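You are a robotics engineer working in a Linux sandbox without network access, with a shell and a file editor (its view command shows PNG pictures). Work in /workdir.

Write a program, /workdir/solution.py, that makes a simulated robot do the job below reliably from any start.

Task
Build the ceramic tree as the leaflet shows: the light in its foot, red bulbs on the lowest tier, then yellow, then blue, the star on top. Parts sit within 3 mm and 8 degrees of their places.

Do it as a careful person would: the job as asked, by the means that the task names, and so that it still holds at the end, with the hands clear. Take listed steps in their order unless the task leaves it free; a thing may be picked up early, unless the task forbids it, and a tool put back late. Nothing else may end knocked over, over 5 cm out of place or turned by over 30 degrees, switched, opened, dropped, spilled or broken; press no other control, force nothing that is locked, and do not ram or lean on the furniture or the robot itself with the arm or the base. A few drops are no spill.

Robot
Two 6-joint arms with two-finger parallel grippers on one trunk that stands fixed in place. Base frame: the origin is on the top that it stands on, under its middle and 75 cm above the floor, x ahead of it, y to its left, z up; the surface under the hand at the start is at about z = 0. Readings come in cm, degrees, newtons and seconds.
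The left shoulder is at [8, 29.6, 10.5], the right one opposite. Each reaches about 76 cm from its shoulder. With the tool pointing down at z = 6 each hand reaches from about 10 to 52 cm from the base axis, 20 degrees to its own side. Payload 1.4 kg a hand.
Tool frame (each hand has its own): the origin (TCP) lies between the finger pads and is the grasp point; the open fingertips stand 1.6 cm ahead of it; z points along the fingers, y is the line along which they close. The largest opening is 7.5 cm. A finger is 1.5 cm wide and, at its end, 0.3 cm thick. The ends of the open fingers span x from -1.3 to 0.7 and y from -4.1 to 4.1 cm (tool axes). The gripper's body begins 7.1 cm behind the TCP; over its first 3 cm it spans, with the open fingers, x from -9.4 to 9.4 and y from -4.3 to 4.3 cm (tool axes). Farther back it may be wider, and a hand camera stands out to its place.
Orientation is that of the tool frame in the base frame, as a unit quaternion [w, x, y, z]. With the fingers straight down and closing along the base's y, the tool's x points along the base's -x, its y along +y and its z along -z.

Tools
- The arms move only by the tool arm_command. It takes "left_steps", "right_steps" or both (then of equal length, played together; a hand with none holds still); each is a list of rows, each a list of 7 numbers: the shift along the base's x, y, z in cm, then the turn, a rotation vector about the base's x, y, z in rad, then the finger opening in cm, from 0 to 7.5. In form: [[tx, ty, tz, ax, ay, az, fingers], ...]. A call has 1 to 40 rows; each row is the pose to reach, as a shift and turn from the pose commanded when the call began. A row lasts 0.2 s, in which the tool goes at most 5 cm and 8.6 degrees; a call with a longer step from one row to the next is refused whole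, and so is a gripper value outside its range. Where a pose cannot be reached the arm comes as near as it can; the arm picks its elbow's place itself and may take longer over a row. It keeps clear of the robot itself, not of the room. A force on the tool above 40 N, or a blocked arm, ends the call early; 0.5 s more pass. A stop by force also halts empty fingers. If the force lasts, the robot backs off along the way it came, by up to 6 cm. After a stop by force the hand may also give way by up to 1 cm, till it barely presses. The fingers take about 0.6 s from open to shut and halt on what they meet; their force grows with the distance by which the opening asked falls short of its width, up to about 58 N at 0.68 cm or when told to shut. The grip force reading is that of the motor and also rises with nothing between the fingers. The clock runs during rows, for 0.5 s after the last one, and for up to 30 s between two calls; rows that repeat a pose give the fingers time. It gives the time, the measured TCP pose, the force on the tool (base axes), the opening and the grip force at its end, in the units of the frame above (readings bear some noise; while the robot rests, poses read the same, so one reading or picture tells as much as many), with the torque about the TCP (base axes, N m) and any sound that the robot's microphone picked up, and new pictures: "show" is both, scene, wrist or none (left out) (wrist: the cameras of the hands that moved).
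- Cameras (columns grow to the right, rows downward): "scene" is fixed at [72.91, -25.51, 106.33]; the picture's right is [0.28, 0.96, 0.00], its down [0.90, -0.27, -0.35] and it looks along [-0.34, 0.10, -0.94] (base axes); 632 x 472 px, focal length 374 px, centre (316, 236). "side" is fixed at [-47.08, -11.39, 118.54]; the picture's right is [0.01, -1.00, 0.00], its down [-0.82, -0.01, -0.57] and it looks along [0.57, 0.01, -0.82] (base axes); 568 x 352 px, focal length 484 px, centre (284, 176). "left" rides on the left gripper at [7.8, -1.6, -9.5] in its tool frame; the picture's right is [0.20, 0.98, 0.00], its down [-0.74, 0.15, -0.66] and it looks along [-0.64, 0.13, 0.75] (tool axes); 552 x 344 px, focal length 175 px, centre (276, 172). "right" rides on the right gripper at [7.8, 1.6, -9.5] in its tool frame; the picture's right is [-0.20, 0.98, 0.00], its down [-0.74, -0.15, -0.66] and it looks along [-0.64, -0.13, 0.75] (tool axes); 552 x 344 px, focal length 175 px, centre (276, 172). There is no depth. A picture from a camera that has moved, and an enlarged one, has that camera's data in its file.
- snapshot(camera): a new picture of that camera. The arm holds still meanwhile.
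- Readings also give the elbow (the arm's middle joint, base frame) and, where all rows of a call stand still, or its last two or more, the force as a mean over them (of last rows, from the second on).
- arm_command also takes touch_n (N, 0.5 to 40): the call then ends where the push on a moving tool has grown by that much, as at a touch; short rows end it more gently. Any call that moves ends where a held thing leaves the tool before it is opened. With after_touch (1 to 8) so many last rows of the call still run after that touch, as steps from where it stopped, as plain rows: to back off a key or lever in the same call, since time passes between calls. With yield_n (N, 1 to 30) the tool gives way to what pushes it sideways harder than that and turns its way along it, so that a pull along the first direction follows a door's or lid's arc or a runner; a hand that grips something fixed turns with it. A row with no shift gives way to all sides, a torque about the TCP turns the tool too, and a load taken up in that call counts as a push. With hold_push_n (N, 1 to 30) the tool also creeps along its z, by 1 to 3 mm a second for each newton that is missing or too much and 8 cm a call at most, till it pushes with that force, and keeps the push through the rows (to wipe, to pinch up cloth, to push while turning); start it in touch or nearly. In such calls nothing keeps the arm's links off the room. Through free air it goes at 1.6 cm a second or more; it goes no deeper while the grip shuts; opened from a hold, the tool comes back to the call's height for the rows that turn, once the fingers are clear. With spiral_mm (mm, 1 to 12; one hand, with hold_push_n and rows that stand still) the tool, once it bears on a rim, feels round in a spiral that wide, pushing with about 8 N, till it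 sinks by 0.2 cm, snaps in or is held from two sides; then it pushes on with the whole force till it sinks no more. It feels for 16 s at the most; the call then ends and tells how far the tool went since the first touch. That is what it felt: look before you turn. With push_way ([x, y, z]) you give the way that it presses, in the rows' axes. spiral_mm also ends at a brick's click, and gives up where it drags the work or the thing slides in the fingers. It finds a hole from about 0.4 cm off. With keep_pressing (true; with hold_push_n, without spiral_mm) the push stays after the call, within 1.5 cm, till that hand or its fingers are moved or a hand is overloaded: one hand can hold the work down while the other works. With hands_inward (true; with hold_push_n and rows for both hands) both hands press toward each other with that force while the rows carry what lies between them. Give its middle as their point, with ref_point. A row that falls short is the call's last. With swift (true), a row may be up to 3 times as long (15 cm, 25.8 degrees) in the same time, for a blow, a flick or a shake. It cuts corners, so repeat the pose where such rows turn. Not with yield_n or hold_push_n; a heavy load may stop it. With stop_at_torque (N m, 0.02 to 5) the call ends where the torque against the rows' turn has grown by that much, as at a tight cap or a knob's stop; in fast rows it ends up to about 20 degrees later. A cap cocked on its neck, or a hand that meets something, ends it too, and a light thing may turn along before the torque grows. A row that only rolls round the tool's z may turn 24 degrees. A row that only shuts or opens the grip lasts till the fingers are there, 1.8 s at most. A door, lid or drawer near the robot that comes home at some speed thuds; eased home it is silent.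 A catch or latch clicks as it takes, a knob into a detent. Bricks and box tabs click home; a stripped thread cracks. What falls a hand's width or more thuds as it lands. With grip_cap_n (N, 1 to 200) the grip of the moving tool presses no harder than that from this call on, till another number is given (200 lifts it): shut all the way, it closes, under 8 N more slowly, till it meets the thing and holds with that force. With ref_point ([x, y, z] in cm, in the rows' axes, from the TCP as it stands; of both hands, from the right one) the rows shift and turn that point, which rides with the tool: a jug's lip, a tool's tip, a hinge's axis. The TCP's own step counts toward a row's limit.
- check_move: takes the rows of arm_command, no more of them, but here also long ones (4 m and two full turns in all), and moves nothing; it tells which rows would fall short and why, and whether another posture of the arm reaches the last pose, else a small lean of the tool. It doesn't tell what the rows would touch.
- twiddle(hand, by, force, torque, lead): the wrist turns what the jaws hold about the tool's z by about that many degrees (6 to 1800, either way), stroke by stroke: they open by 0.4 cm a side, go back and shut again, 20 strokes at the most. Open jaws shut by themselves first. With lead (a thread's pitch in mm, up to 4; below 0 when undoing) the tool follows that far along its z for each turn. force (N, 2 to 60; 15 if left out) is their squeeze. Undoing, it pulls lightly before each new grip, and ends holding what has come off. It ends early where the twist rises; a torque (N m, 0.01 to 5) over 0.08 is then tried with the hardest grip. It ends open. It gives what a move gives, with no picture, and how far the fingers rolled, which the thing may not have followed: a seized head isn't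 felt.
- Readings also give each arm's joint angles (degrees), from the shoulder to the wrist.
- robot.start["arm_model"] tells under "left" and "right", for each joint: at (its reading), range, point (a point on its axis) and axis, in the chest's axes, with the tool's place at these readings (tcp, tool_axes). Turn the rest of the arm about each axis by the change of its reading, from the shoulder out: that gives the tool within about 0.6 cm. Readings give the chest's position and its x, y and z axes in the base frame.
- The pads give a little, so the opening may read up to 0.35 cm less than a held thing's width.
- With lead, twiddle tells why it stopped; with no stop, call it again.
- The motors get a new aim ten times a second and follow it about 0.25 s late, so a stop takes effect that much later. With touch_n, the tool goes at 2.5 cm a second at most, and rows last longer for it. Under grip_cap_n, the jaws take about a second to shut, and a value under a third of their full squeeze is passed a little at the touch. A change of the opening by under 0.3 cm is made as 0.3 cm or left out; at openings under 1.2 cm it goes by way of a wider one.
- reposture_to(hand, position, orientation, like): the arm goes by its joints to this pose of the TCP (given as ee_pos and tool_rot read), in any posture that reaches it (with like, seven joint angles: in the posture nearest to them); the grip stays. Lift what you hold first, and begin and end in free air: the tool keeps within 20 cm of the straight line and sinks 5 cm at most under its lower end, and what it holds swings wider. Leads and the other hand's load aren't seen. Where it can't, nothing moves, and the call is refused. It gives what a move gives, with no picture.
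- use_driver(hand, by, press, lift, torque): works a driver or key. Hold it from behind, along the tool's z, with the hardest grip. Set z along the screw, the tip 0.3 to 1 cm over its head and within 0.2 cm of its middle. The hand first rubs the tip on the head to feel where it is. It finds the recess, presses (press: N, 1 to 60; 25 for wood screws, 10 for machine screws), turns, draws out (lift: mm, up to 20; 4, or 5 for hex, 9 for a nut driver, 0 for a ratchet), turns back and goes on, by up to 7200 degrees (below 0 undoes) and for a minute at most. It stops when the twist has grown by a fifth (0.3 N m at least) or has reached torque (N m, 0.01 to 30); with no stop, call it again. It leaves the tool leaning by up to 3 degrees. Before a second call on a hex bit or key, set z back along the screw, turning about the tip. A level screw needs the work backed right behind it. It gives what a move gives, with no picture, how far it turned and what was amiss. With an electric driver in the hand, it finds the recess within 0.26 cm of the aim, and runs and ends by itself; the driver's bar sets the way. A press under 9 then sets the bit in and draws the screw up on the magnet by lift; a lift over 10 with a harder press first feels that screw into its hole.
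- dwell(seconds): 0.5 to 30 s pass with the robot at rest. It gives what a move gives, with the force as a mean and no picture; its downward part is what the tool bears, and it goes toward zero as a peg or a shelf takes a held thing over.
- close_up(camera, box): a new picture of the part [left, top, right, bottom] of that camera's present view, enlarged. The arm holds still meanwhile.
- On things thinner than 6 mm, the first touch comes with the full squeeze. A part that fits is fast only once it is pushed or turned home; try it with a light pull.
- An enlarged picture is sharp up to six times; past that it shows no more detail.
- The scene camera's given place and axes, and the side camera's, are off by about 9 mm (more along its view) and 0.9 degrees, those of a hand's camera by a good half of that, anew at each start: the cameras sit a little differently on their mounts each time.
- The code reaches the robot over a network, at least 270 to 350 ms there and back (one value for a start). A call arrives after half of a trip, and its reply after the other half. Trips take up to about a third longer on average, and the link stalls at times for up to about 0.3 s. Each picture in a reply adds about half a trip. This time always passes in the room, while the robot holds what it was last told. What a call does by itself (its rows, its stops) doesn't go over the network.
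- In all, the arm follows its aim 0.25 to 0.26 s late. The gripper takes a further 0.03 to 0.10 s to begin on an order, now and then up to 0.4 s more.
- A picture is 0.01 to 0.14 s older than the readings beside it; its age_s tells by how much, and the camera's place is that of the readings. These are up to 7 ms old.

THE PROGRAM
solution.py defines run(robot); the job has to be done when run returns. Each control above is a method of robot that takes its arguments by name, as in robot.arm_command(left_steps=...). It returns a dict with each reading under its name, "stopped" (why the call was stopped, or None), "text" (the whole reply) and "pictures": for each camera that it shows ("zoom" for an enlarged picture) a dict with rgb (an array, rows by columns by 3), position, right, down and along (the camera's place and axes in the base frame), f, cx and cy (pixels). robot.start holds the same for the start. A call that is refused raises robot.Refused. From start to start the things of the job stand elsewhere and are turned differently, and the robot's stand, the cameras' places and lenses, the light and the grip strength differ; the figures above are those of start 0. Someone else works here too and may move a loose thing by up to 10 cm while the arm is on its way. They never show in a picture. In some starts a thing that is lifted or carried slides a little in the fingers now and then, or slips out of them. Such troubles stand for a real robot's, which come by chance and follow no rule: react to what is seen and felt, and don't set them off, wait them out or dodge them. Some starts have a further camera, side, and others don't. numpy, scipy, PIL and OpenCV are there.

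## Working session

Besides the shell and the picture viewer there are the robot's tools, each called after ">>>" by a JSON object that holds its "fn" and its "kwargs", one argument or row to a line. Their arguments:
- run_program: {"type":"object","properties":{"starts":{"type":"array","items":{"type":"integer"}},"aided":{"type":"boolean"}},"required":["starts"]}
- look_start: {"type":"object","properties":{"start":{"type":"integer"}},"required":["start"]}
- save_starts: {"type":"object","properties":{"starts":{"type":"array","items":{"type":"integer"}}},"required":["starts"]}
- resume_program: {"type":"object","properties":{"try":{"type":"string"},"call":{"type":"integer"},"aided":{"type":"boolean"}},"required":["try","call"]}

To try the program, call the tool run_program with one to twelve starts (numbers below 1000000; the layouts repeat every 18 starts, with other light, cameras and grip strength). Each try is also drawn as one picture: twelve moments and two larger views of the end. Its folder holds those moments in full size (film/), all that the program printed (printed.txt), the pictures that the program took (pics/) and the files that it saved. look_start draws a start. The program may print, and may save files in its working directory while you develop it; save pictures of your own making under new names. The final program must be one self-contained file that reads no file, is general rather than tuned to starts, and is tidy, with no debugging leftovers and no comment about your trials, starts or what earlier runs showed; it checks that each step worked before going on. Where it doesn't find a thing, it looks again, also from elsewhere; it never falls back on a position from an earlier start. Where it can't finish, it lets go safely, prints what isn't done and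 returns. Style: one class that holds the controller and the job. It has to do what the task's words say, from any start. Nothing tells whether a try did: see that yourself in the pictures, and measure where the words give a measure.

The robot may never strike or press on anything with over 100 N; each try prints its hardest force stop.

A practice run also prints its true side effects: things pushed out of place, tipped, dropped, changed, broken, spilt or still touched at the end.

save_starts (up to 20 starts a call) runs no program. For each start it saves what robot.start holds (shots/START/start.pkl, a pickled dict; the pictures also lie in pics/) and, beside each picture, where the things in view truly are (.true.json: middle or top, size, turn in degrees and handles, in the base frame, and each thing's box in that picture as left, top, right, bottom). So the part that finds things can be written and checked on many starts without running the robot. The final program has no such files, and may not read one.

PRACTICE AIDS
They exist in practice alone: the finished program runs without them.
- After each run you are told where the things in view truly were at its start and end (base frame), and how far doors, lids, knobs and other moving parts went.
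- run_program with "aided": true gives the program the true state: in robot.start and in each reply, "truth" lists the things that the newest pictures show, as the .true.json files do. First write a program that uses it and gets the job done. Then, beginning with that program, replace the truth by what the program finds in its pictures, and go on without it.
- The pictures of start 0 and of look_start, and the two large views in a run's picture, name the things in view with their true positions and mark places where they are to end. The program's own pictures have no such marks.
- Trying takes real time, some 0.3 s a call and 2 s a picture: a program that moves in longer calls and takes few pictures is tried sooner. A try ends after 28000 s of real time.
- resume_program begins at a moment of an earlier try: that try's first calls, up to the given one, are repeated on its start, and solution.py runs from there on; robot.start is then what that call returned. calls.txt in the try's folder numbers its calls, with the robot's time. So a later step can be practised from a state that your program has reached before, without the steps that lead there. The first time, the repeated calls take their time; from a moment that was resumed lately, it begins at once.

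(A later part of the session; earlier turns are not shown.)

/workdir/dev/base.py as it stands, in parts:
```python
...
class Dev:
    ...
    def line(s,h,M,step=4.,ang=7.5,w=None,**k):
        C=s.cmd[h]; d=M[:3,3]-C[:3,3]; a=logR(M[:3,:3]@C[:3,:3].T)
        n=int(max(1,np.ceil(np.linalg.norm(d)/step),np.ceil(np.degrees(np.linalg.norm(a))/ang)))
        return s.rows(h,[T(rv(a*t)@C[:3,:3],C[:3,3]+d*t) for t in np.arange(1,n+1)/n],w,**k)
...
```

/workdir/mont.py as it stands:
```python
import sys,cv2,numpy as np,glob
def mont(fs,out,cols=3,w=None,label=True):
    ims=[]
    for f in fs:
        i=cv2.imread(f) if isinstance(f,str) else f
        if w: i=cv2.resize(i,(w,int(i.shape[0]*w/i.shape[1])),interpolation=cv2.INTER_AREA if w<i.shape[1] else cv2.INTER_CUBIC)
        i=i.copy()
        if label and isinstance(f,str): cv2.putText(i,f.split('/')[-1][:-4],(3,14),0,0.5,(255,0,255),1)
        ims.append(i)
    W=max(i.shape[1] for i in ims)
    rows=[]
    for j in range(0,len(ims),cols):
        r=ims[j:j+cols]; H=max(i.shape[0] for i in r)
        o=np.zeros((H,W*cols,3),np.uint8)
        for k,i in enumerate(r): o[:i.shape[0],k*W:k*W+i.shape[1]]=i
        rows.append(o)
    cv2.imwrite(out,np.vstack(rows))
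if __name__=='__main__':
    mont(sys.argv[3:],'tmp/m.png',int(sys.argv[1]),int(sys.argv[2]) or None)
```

```bash
cd /workdir && ls runs start0/pics shots/0 shots/0/pics; cat shots/0/pics/000_scene.true.json | head -c 5000; python3 -c "
import pickle
s=pickle.load(open('shots/0/start.pkl','rb'))
print(s.keys())
print(s['text'][:3000])
print({k:(v if k!='rgb' else v.shape) for k,v in s['pictures']['scene'].items()})
P=pickle.load(open('dev/P3.pkl','rb'));print({k:round(float(v),2) for k,v in P.items()})
"
```

```text
runs:
002_start14
004_start16
005_start12
006_start13
007_start12
008_start31

shots/0:
pics
start.pkl

shots/0/pics:
000_left.json
000_left.png
000_left.true.json
000_right.json
000_right.png
000_right.true.json
000_scene.json
000_scene.png
000_scene.true.json
000_side.json
000_side.png
000_side.true.json

start0/pics:
000_left.json
000_left.png
000_right.json
000_right.png
000_scene.json
000_scene.png
000_side.json
000_side.png
{"time_s": 0.0, "things": [{"name": "tree foot", "centre": [38.5, -22.3, 2.8], "size": [13.2, 13.2, 5.6], "yaw": -45.0, "tilt": 0, "foot_top_z": [0.0, 5.6], "box": [274, 232, 312, 275]}, {"name": "battery light", "centre": [36.5, -39.7, 1.3], "size": [3.0, 3.0, 2.6], "yaw": -81.0, "tilt": 0, "foot_top_z": [0.0, 2.6], "box": [224, 256, 236, 268]}, {"name": "large tree tier", "centre": [68.2, -40.9, 3.0], "size": [13.6, 13.6, 6.0], "yaw": 154.0, "tilt": 0, "foot_top_z": [0.0, 6.0], "box": [223, 347, 276, 402]}, {"name": "red peg bulb", "centre": [38.1, 12.9, 1.9], "size": [1.2, 1.2, 3.7], "yaw": -68.0, "tilt": 0, "foot_top_z": [0.0, 3.7]}, {"name": "red peg bulb", "centre": [37.1, 2.8, 1.9], "size": [1.2, 1.2, 3.7], "yaw": -63.0, "tilt": 0, "foot_top_z": [0.0, 3.7]}, {"name": "red peg bulb", "centre": [51.1, -35.5, 1.9], "size": [1.2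, 1.2, 3.7], "yaw": -108.0, "tilt": 0, "foot_top_z": [0.0, 3.7]}, {"name": "medium tree tier", "centre": [58.0, -24.0, 2.8], "size": [13.1, 13.1, 5.6], "yaw": -45.0, "tilt": 0, "foot_top_z": [0.0, 5.6], "box": [280, 297, 322, 340]}, {"name": "yellow peg bulb", "centre": [52.7, -10.8, 1.9], "size": [1.2, 1.2, 3.7], "yaw": -172.0, "tilt": 0, "foot_top_z": [0.0, 3.7]}, {"name": "yellow peg bulb", "centre": [44.3, -5.8, 1.9], "size": [1.2, 1.2, 3.7], "yaw": -15.0, "tilt": 0, "foot_top_z": [0.0, 3.7]}, {"name": "yellow peg bulb", "centre": [48.9, -16.6, 1.9], "size": [1.2, 1.2, 3.7], "yaw": -89.0, "tilt": 0, "foot_top_z": [0.0, 3.7]}, {"name": "small tree tier", "centre": [5.5, 11.3, 2.6], "size": [8.2, 8.2, 5.2], "yaw": 46.0, "tilt": 0, "foot_top_z": [0.0, 5.2], "box": [347, 124, 376, 152]}, {"name": "blue peg bulb", "centre": [46.8, -13.5, 1.9], "size": [1.2, 1.2, 3.7], "yaw": -90.0, "tilt": 0, "foot_top_z": [0.0, 3.7]}, {"name": "blue peg bulb", "centre": [50.2, -29.4, 1.9], "size": [1.2, 1.2, 3.7], "yaw": -69.0, "tilt": 0, "foot_top_z": [0.0, 3.7]}, {"name": "blue peg bulb", "centre": [47.9, -8.3, 1.9], "size": [1.2, 1.2, 3.7], "yaw": -152.0, "tilt": 0, "foot_top_z": [0.0, 3.7]}, {"name": "tree tip", "centre": [39.2, -3.2, 2.6], "size": [5.8, 5.8, 5.1], "yaw": -45.0, "tilt": 0, "foot_top_z": [0.0, 5.1], "box": [341, 230, 361, 249]}, {"name": "gold star", "centre": [20.3, -1.6, 3.3], "size": [3.8, 1.1, 5.1], "yaw": 43.0, "tilt": 0, "foot_top_z": [0.7, 5.8], "box": [333, 176, 344, 185]}]}dict_keys(['stopped', 'text', 'clock', 'left_ee_pos', 'left_tool_rot', 'left_contact_force', 'left_wrist_torque', 'left_grip_width', 'left_grip_force', 'left_joint angles', 'left_elbow', 'right_ee_pos', 'right_tool_rot', 'right_contact_force', 'right_wrist_torque', 'right_grip_width', 'right_grip_force',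 'right_joint angles', 'right_elbow', 'chest position', 'chest axes', 'pictures', 'arm_model'])
clock: 0.0
left_ee_pos: [29.75, 24.46, 13.9]
left_tool_rot: [-0.009, -0.002, 1.0, 0.002]
left_contact_force: [0.9, -0.1, 0.6]
left_wrist_torque: [0.0, 0.0, 0.0]
left_grip_width: 7.5
left_grip_force: 0.0
left_joint angles: [11.1, 4.2, 0.0, 97.2, 79.6, 90.0, 11.3]
left_elbow: [9.91, 29.2, 36.79]
right_ee_pos: [39.66, -29.6, 12.22]
right_tool_rot: [-0.015, 0.002, 1.0, 0.003]
right_contact_force: [0.7, -0.6, 1.1]
right_wrist_torque: [-0.02, -0.02, 0.01]
right_grip_width: 7.5
right_grip_force: 0.1
right_joint angles: [0.4, 26.1, 0.0, 73.3, 82.3, 89.7, 0.6]
right_elbow: [19.59, -29.9, 34.2]
chest position: [0.01, 0.01, 10.5]
chest axes: [[1.0, 0.0, 0.0], [0.0, 1.0, 0.0], [0.0, 0.0, 1.0]]
{'position': array([ 72.91, -25.51, 106.33]), 'right': array([0.2847, 0.9586, 0.    ]), 'down': array([ 0.8979, -0.2667, -0.3503]), 'along': array([-0.3358,  0.0997, -0.9367]), 'f': 373.8, 'cx': 316.0, 'cy': 236.0, 'age_s': 0.046, 'rgb': (472, 632, 3)}
{'so': 0.78, 'sz': 1.89, 'sc': 0.14, 'sh': 0.28, 'sd': 0.09, 'sp': 1.54, 'spc': 0.2, 'Lr0': 6.81, 'Lz0': 0.36, 'Lr1': 5.95, 'Lr2': 4.36, 'Lh': 1.79, 'LR': 7.16, 'Mr0': 5.4, 'Mz0': 0.21, 'Mr1': 4.68, 'Mr2': 3.37, 'Mh': 1.38, 'MR': 5.75, 'Sr0': 4.1, 'Sz0': 0.17, 'Sr1': 3.52, 'Sr2': 2.49, 'Sh': 1.02, 'SR': 4.46, 'fd': 1.21, 'fc': 2.21, 'ft0': 4.28, 'ft1': 3.89, 'fz': 3.99, 'fh': 2.27, 'fsc': 0.24, 'fo': 1.57, 'lz': 2.08, 'lc': -0.0, 'ld': 0.79, 'ld1': 0.58, 'ld2': 0.15, 'pe': 0.15, 'pr': 0.23, 'pc': 0.16, 'pl': 1.07, 'br': 0.6, 'b1': 2.27, 'br2': 0.47, 'b2': 2.87, 'br3': 0.08, 'tr0': 2.88, 'tz0': 0.74, 'tr1': 2.29, 'tr2': 1.25, 'tz': 3.43, 'tc': 0.88, 'tcc': 0.11, 'th': 0.29, 'ss': 0.52, 'sl': 0.83, 'ssz': 2.48, 'szc': 2.95, 'sR': 1.98, 'sr': 0.94, 'st':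 0.36, 'f0z': 1.21, 'f0a': 0.74, 'f0b': -0.28, 'f0t': 0.28, 'f1z': 1.0, 'f1a': 0.72, 'f1b': -0.55, 'f1t': 0.32, 'f2z': -0.05, 'f2a': 0.64, 'f2b': -1.7, 'f2t': 0.53, 'f3z': -1.44, 'f3a': 0.74, 'f3b': -2.84, 'f3t': 0.76, 'f4a': 0.73, 'f4b': -6.04, 'f4t': 2.42, 'f9w': -0.04, 'f9i': 0.3, 'spd': -0.04, 'spe': 0.24}
```

View /workdir/start0/pics/000_scene.png

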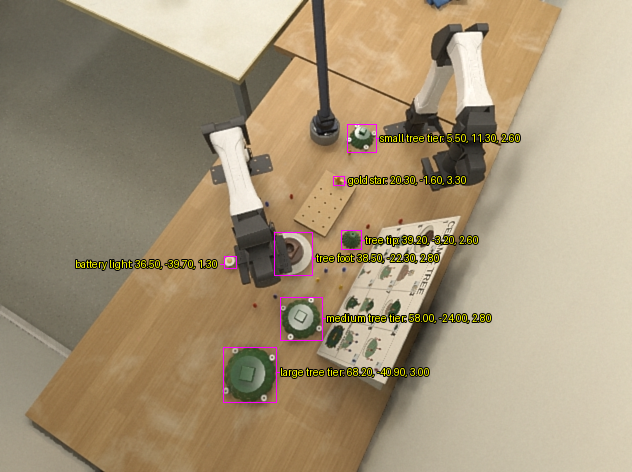

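```bash
cd /workdir && cat > dev/layouts.py <<'E'
import json,glob,cv2,numpy as np
def things(n):
    out={}
    for m in [k for k in glob.glob('/workdir/shots/*') if int(k.split('/')[-1])%18==n]:
        for f in glob.glob(m+'/pics/*.true.json'):
            for t in json.load(open(f))['things']:
                out[(t['name'],round(t['centre'][0]),round(t['centre'][1]))]=t
    return list(out.values())
if __name__=='__main__':
    S=3.3; ims=[]
    for n in range(18):
        im=np.full((330,400,3),235,np.uint8); px=lambda x,y:(int(200-y*S*1.),int(290-x*S))
        for y in (30,-30): cv2.circle(im,px(6,y),10,(0,0,0),-1); cv2.circle(im,px(6,y),int(50*S),(190,190,190),1)
        cv2.circle(im,px(0,0),14,(90,90,90),-1)
        T=things(n)
        for t in T:
            nm=t['name']; c=(0,0,255) if 'red' in nm else (0,190,230) if 'yellow' in nm else (255,0,0) if 'blue' in nm else (30,60,120) if 'foot' in nm else (255,0,255) if 'light' in nm else (0,128,255) if 'star' in nm else (0,130,0)
            r=max(2,int(max(t['size'][:2])/2*S)) if 'bulb' not in nm else 2
            cv2.circle(im,px(*t['centre'][:2]),r,c,-1)
            if 'bulb' in nm and t['tilt']>5: cv2.circle(im,px(*t['centre'][:2]),6,c,1)
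            if 'star' in nm:
                a=np.radians(t['yaw']+90); d=np.array([np.cos(a),np.sin(a)])*18
                cv2.line(im,px(*(np.array(t['centre'][:2])-d)),px(*(np.array(t['centre'][:2])+d)),c,1)
        cv2.putText(im,'%d (%d)'%(n,len(T)),(3,15),0,.5,(0,0,0),1); cv2.rectangle(im,(0,0),(399,329),(0,0,0)); ims.append(im)
    ims+= [np.zeros_like(ims[0])]*2
    cv2.imwrite('/workdir/tmp/lay.png',np.vstack([np.hstack(ims[i:i+5]) for i in range(0,20,5)]))
E
python3 dev/layouts.py
```

```text
(no output)
```

View /workdir/tmp/lay.png

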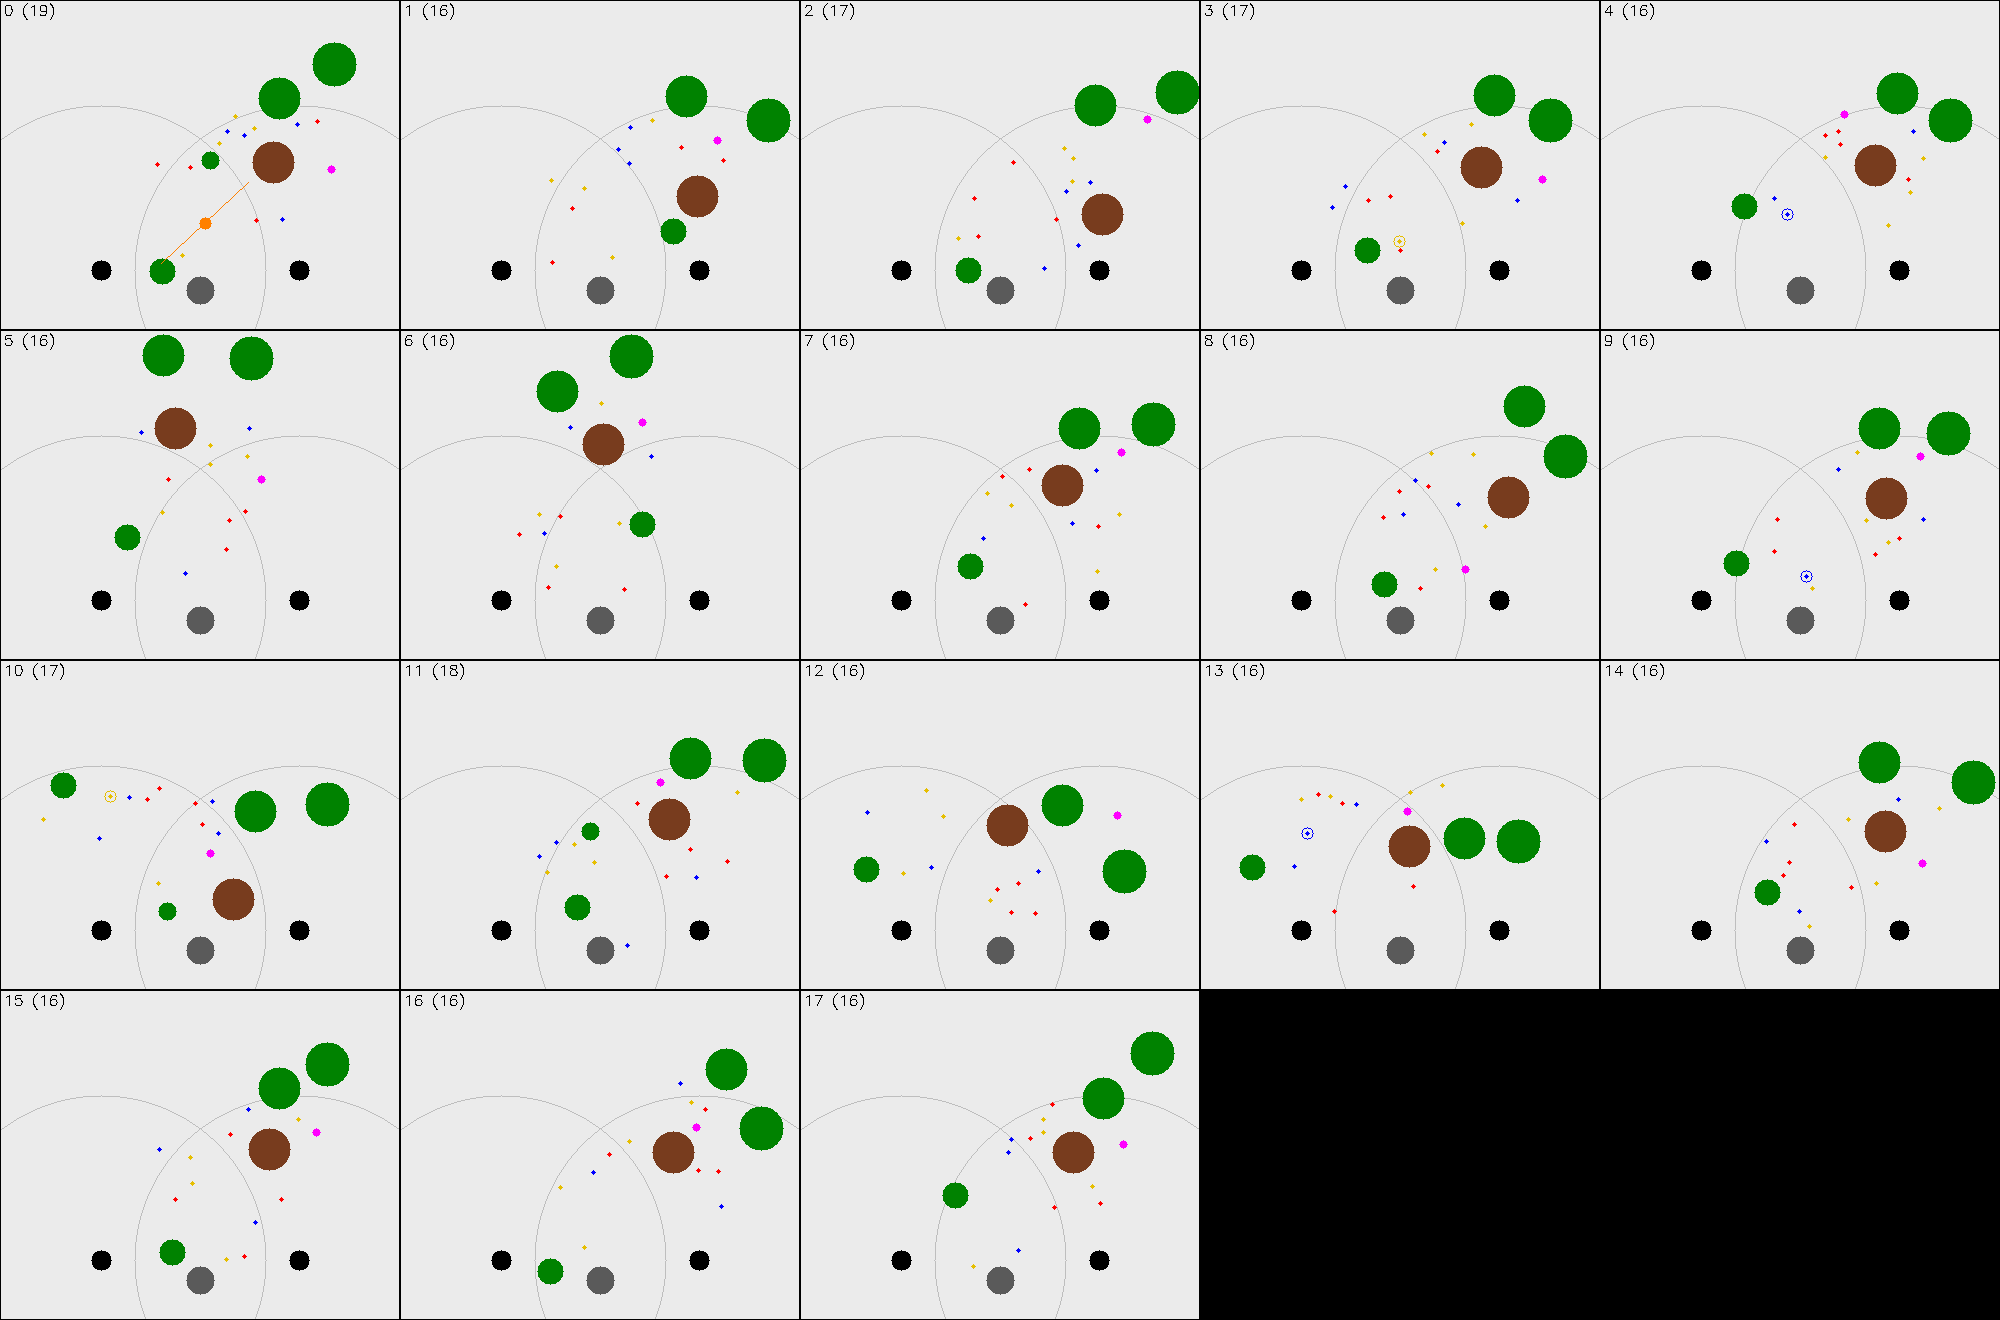

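```bash
cd /workdir && cat > dev/leaf3.py <<'E'
import sys; sys.path.insert(0,'/workdir/dev')
import pickle,cv2,numpy as np,glob,json
ims=[]
for n,c in ((14,[(111.8,89),(307.3,3.8),(354.8,147.5),(190,248)]),(4,[(115.3,161),(234.3,91.8),(293.5,203),(197.5,297.5)])):
    p=pickle.load(open(f'/workdir/shots/{n}/start.pkl','rb'))['pictures']['scene']
    S=18;W,H=42,29.7
    M=cv2.getPerspectiveTransform(np.float32(c)-.5,np.float32([(0,0),(W*S,0),(W*S,H*S),(0,H*S)]))
    im=cv2.warpPerspective(p['rgb'][...,::-1],M,(int(W*S),int(H*S)),flags=cv2.INTER_CUBIC)
    for y in range(-20,21,5): cv2.putText(im,str(y),(int((21-y)*S)-6,int(H*S)-3),0,.4,(0,0,255),1); cv2.line(im,(int((21-y)*S),0),(int((21-y)*S),int(H*S)),(255,120,0),1)
    for z in range(0,30,5): cv2.putText(im,str(z),(2,int((H-z)*S)-2),0,.4,(0,0,255),1); cv2.line(im,(0,int((H-z)*S)),(int(W*S),int((H-z)*S)),(255,120,0),1)
    ims.append(im)
cv2.imwrite('/workdir/tmp/m.png',np.hstack(ims))
E
python3 dev/leaf3.py
```

```text
(no output)
```

View /workdir/tmp/m.png

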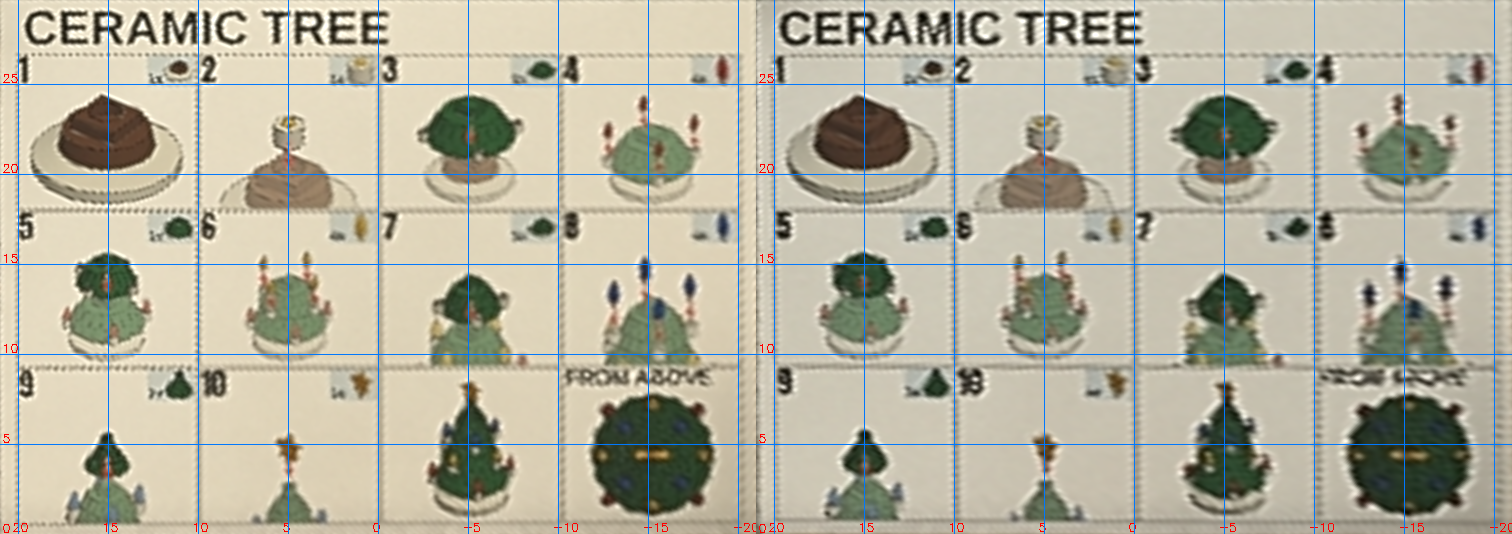

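```bash
cd /workdir && cat > dev/p2_things.py <<'E'


def colour_masks(rgb, wood):
    """Where each of the parts' colours shows, judged against the colour of the table's wood."""
    smooth = cv2.GaussianBlur(rgb.astype(np.float32), (0, 0), 0.8)
    red, green, blue = np.moveaxis(np.log((smooth + 4) / wood), -1, 0)
    warmth, depth = red - green, green - blue
    masks = {'red': (warmth > 0.5) & (red > -1.1), 'blue': (warmth < -0.5) & (depth < -0.75),
             'yellow': (depth > 0.42) & (abs(warmth) < 0.3) & (red > -0.9),
             'green': (warmth < -0.42) & (depth > -0.35),
             'brown': (warmth > 0.02) & (warmth < 0.5) & (depth < 0.1) & (green < -0.65)}
    return {colour: mask.astype(np.uint8) for colour, mask in masks.items()}


def wood_colour(rgb):
    pixels = rgb.reshape(-1, 3)[::7] + 4.0
    return np.median(pixels[(pixels[:, 0] > 1.12 * pixels[:, 1]) & (pixels[:, 0] > 1.5 * pixels[:, 2])
                            & (pixels[:, 0] > 80)], 0)
E
cat > dev/col0.py <<'E'
import sys; sys.path.insert(0,'/workdir/dev'); sys.path.insert(0,'/workdir')
from p1_geom import *
exec(open('/workdir/dev/p2_things.py').read())
import pickle,glob,json
from layouts import things
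from mont import mont
for n in (3,4,6,9,10,13):
    for t in things(n):
        if t['tilt']>3: print(n,t['name'],t['centre'],t['tilt'],t['yaw'],t['foot_top_z'],t['size'])
C={'red':(0,0,255),'blue':(255,0,0),'yellow':(0,255,255),'green':(0,255,0),'brown':(255,0,255)}
ims=[]
def show(rgb,w):
    im=(rgb[...,::-1]*.6).astype(np.uint8).copy()
    for c,m in colour_masks(rgb,w).items(): im[m>0]=C[c]
    return im
W=[]
for n in range(25):
    s=pickle.load(open(f'/workdir/shots/{n}/start.pkl','rb'))
    W.append([wood_colour(s['pictures'][c]['rgb']) for c in ('scene','right')])
    if n in (1,5,9,12,16,20):
        for c in ('scene','right'): ims.append(show(s['pictures'][c]['rgb'],wood_colour(s['pictures'][c]['rgb'])))
W=np.array(W); print(W.mean(0),W.min(0),W.max(0)); print(np.log(W[...,0]/W[...,1]).std(0),np.log(W[...,1]/W[...,2]).std(0))
mont(ims,'/workdir/tmp/m.png',4,480)
E
python3 dev/col0.py
```

```text
3 yellow peg bulb [14.8, 0.1, 0.6] 90 43.0 [-0.2, 1.3] [1.2, 1.2, 3.7]
4 blue peg bulb [23.0, 3.9, 2.5] 6 123.0 [0.6, 4.4] [1.2, 1.2, 3.7]
9 blue peg bulb [13.1, -1.9, 0.6] 90 -139.0 [-0.2, 1.3] [1.2, 1.2, 3.7]
10 yellow peg bulb [46.6, 27.0, 0.6] 90 -139.0 [-0.2, 1.4] [1.2, 1.2, 3.7]
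13 blue peg bulb [35.3, 28.0, 0.6] 90 0.0 [-0.2, 1.3] [1.2, 1.2, 3.7]
[[185.24 154.4  108.48]
 [199.84 166.12 116.88]] [[164. 137.  95.]
 [176. 141.  91.]] [[206. 178. 129.]
 [229. 190. 136.]]
[0.02381216 0.02547075] [0.02546694 0.02960276]
```

View /workdir/tmp/m.png

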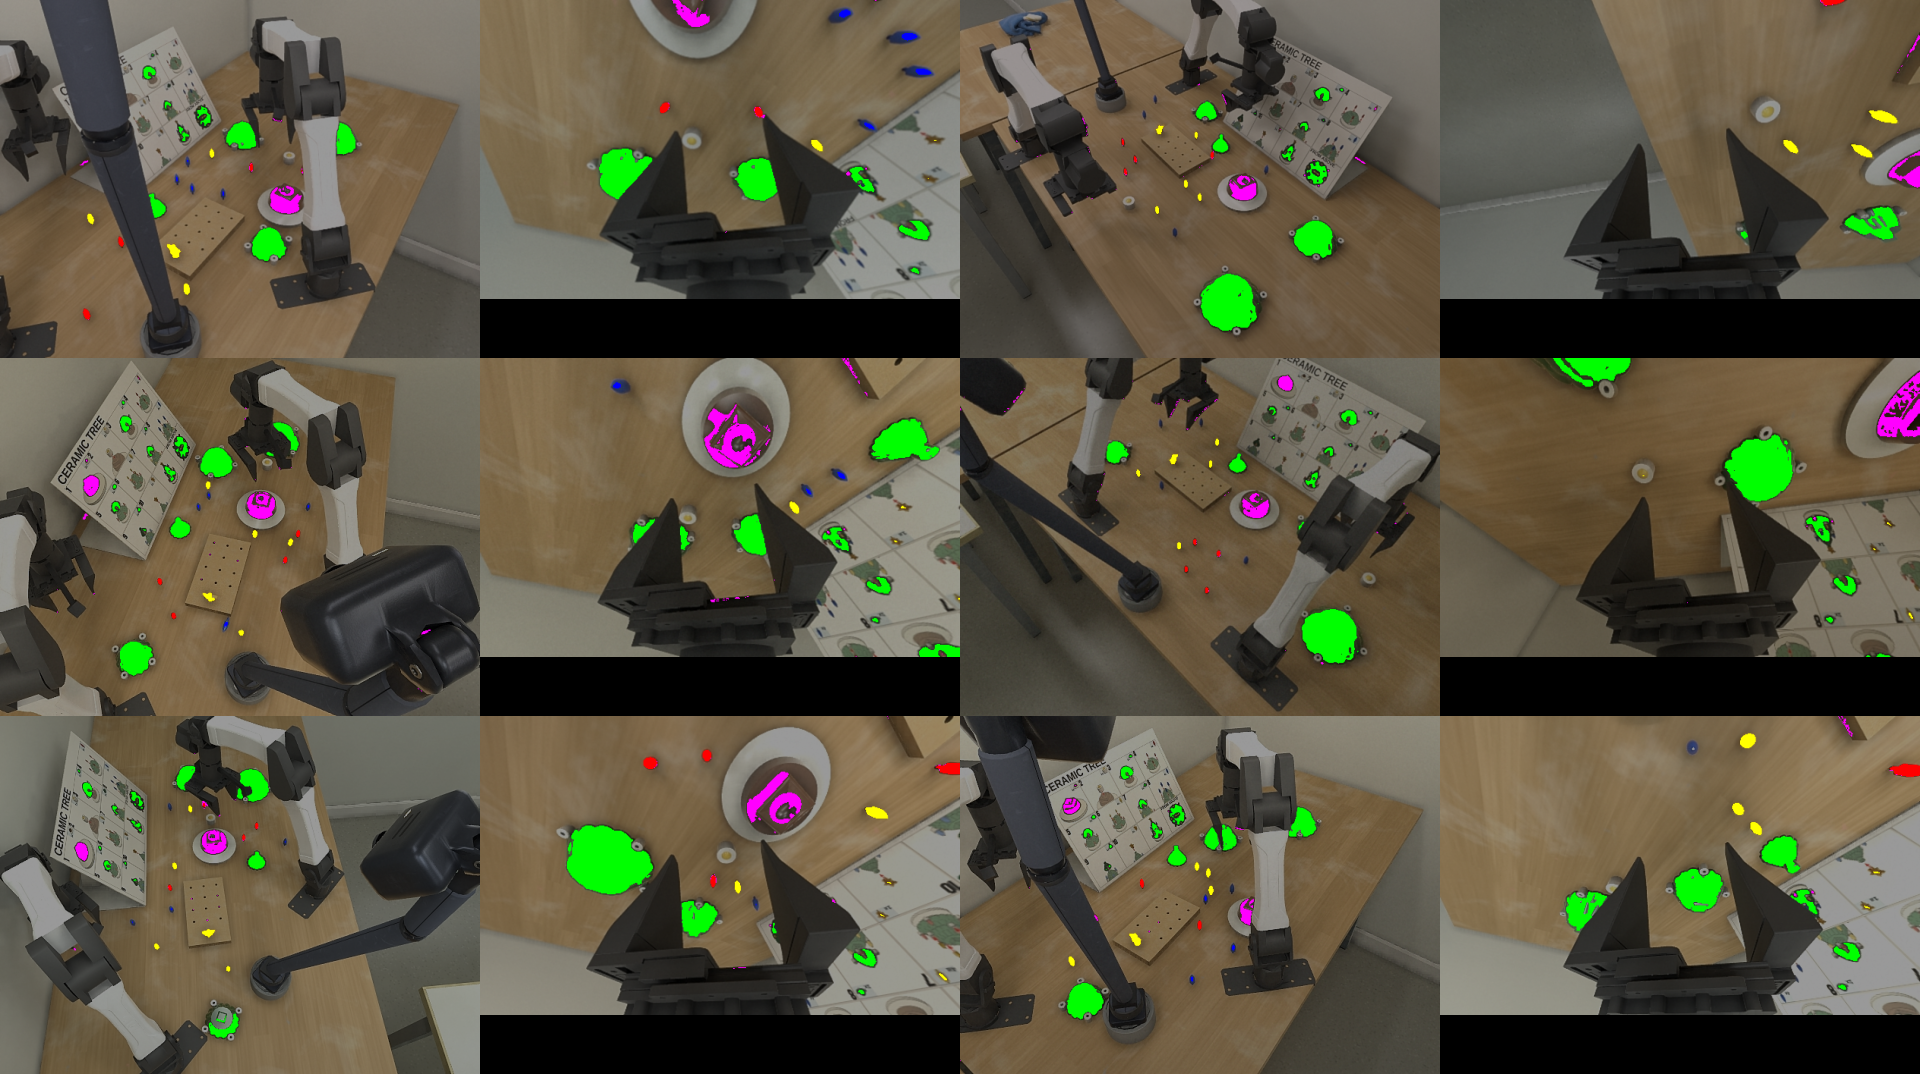

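```bash
cd /workdir && cat > dev/col0.py <<'E'
import sys; sys.path.insert(0,'/workdir/dev'); sys.path.insert(0,'/workdir')
from p1_geom import *
import pickle,glob,json
from mont import mont
def colour_masks(rgb):
    red, green, blue = cv2.split(cv2.GaussianBlur(rgb.astype(np.float32), (0, 0), 0.7))
    return {'green': (green > 1.06 * red + 2) & (green > blue),
            'white': (blue > 0.8 * red) & (blue > 105) & (red > 0.97 * green),
            'yellow': (blue < 0.45 * green) & (green > 0.62 * red) & (red > 80),
            'red': (red > 1.75 * green) & (red > 75),
            'blue': (blue > 1.25 * red + 4) & (blue > 1.1 * green + 4)}
C={'red':(0,0,255),'blue':(255,0,0),'yellow':(0,255,255),'green':(0,255,0),'white':(255,0,255)}
ims=[]
def show(rgb):
    im=(rgb[...,::-1]*.6).astype(np.uint8).copy()
    for c,m in colour_masks(rgb).items(): im[m>0]=C[c]
    return im
for n in (2,6,7,13,17,21):
    s=pickle.load(open(f'/workdir/shots/{n}/start.pkl','rb'))
    for c in ('scene','right'): ims.append(show(s['pictures'][c]['rgb']))
mont(ims,'/workdir/tmp/m.png',4,480)
E
python3 dev/col0.py
```

```text
(no output)
```

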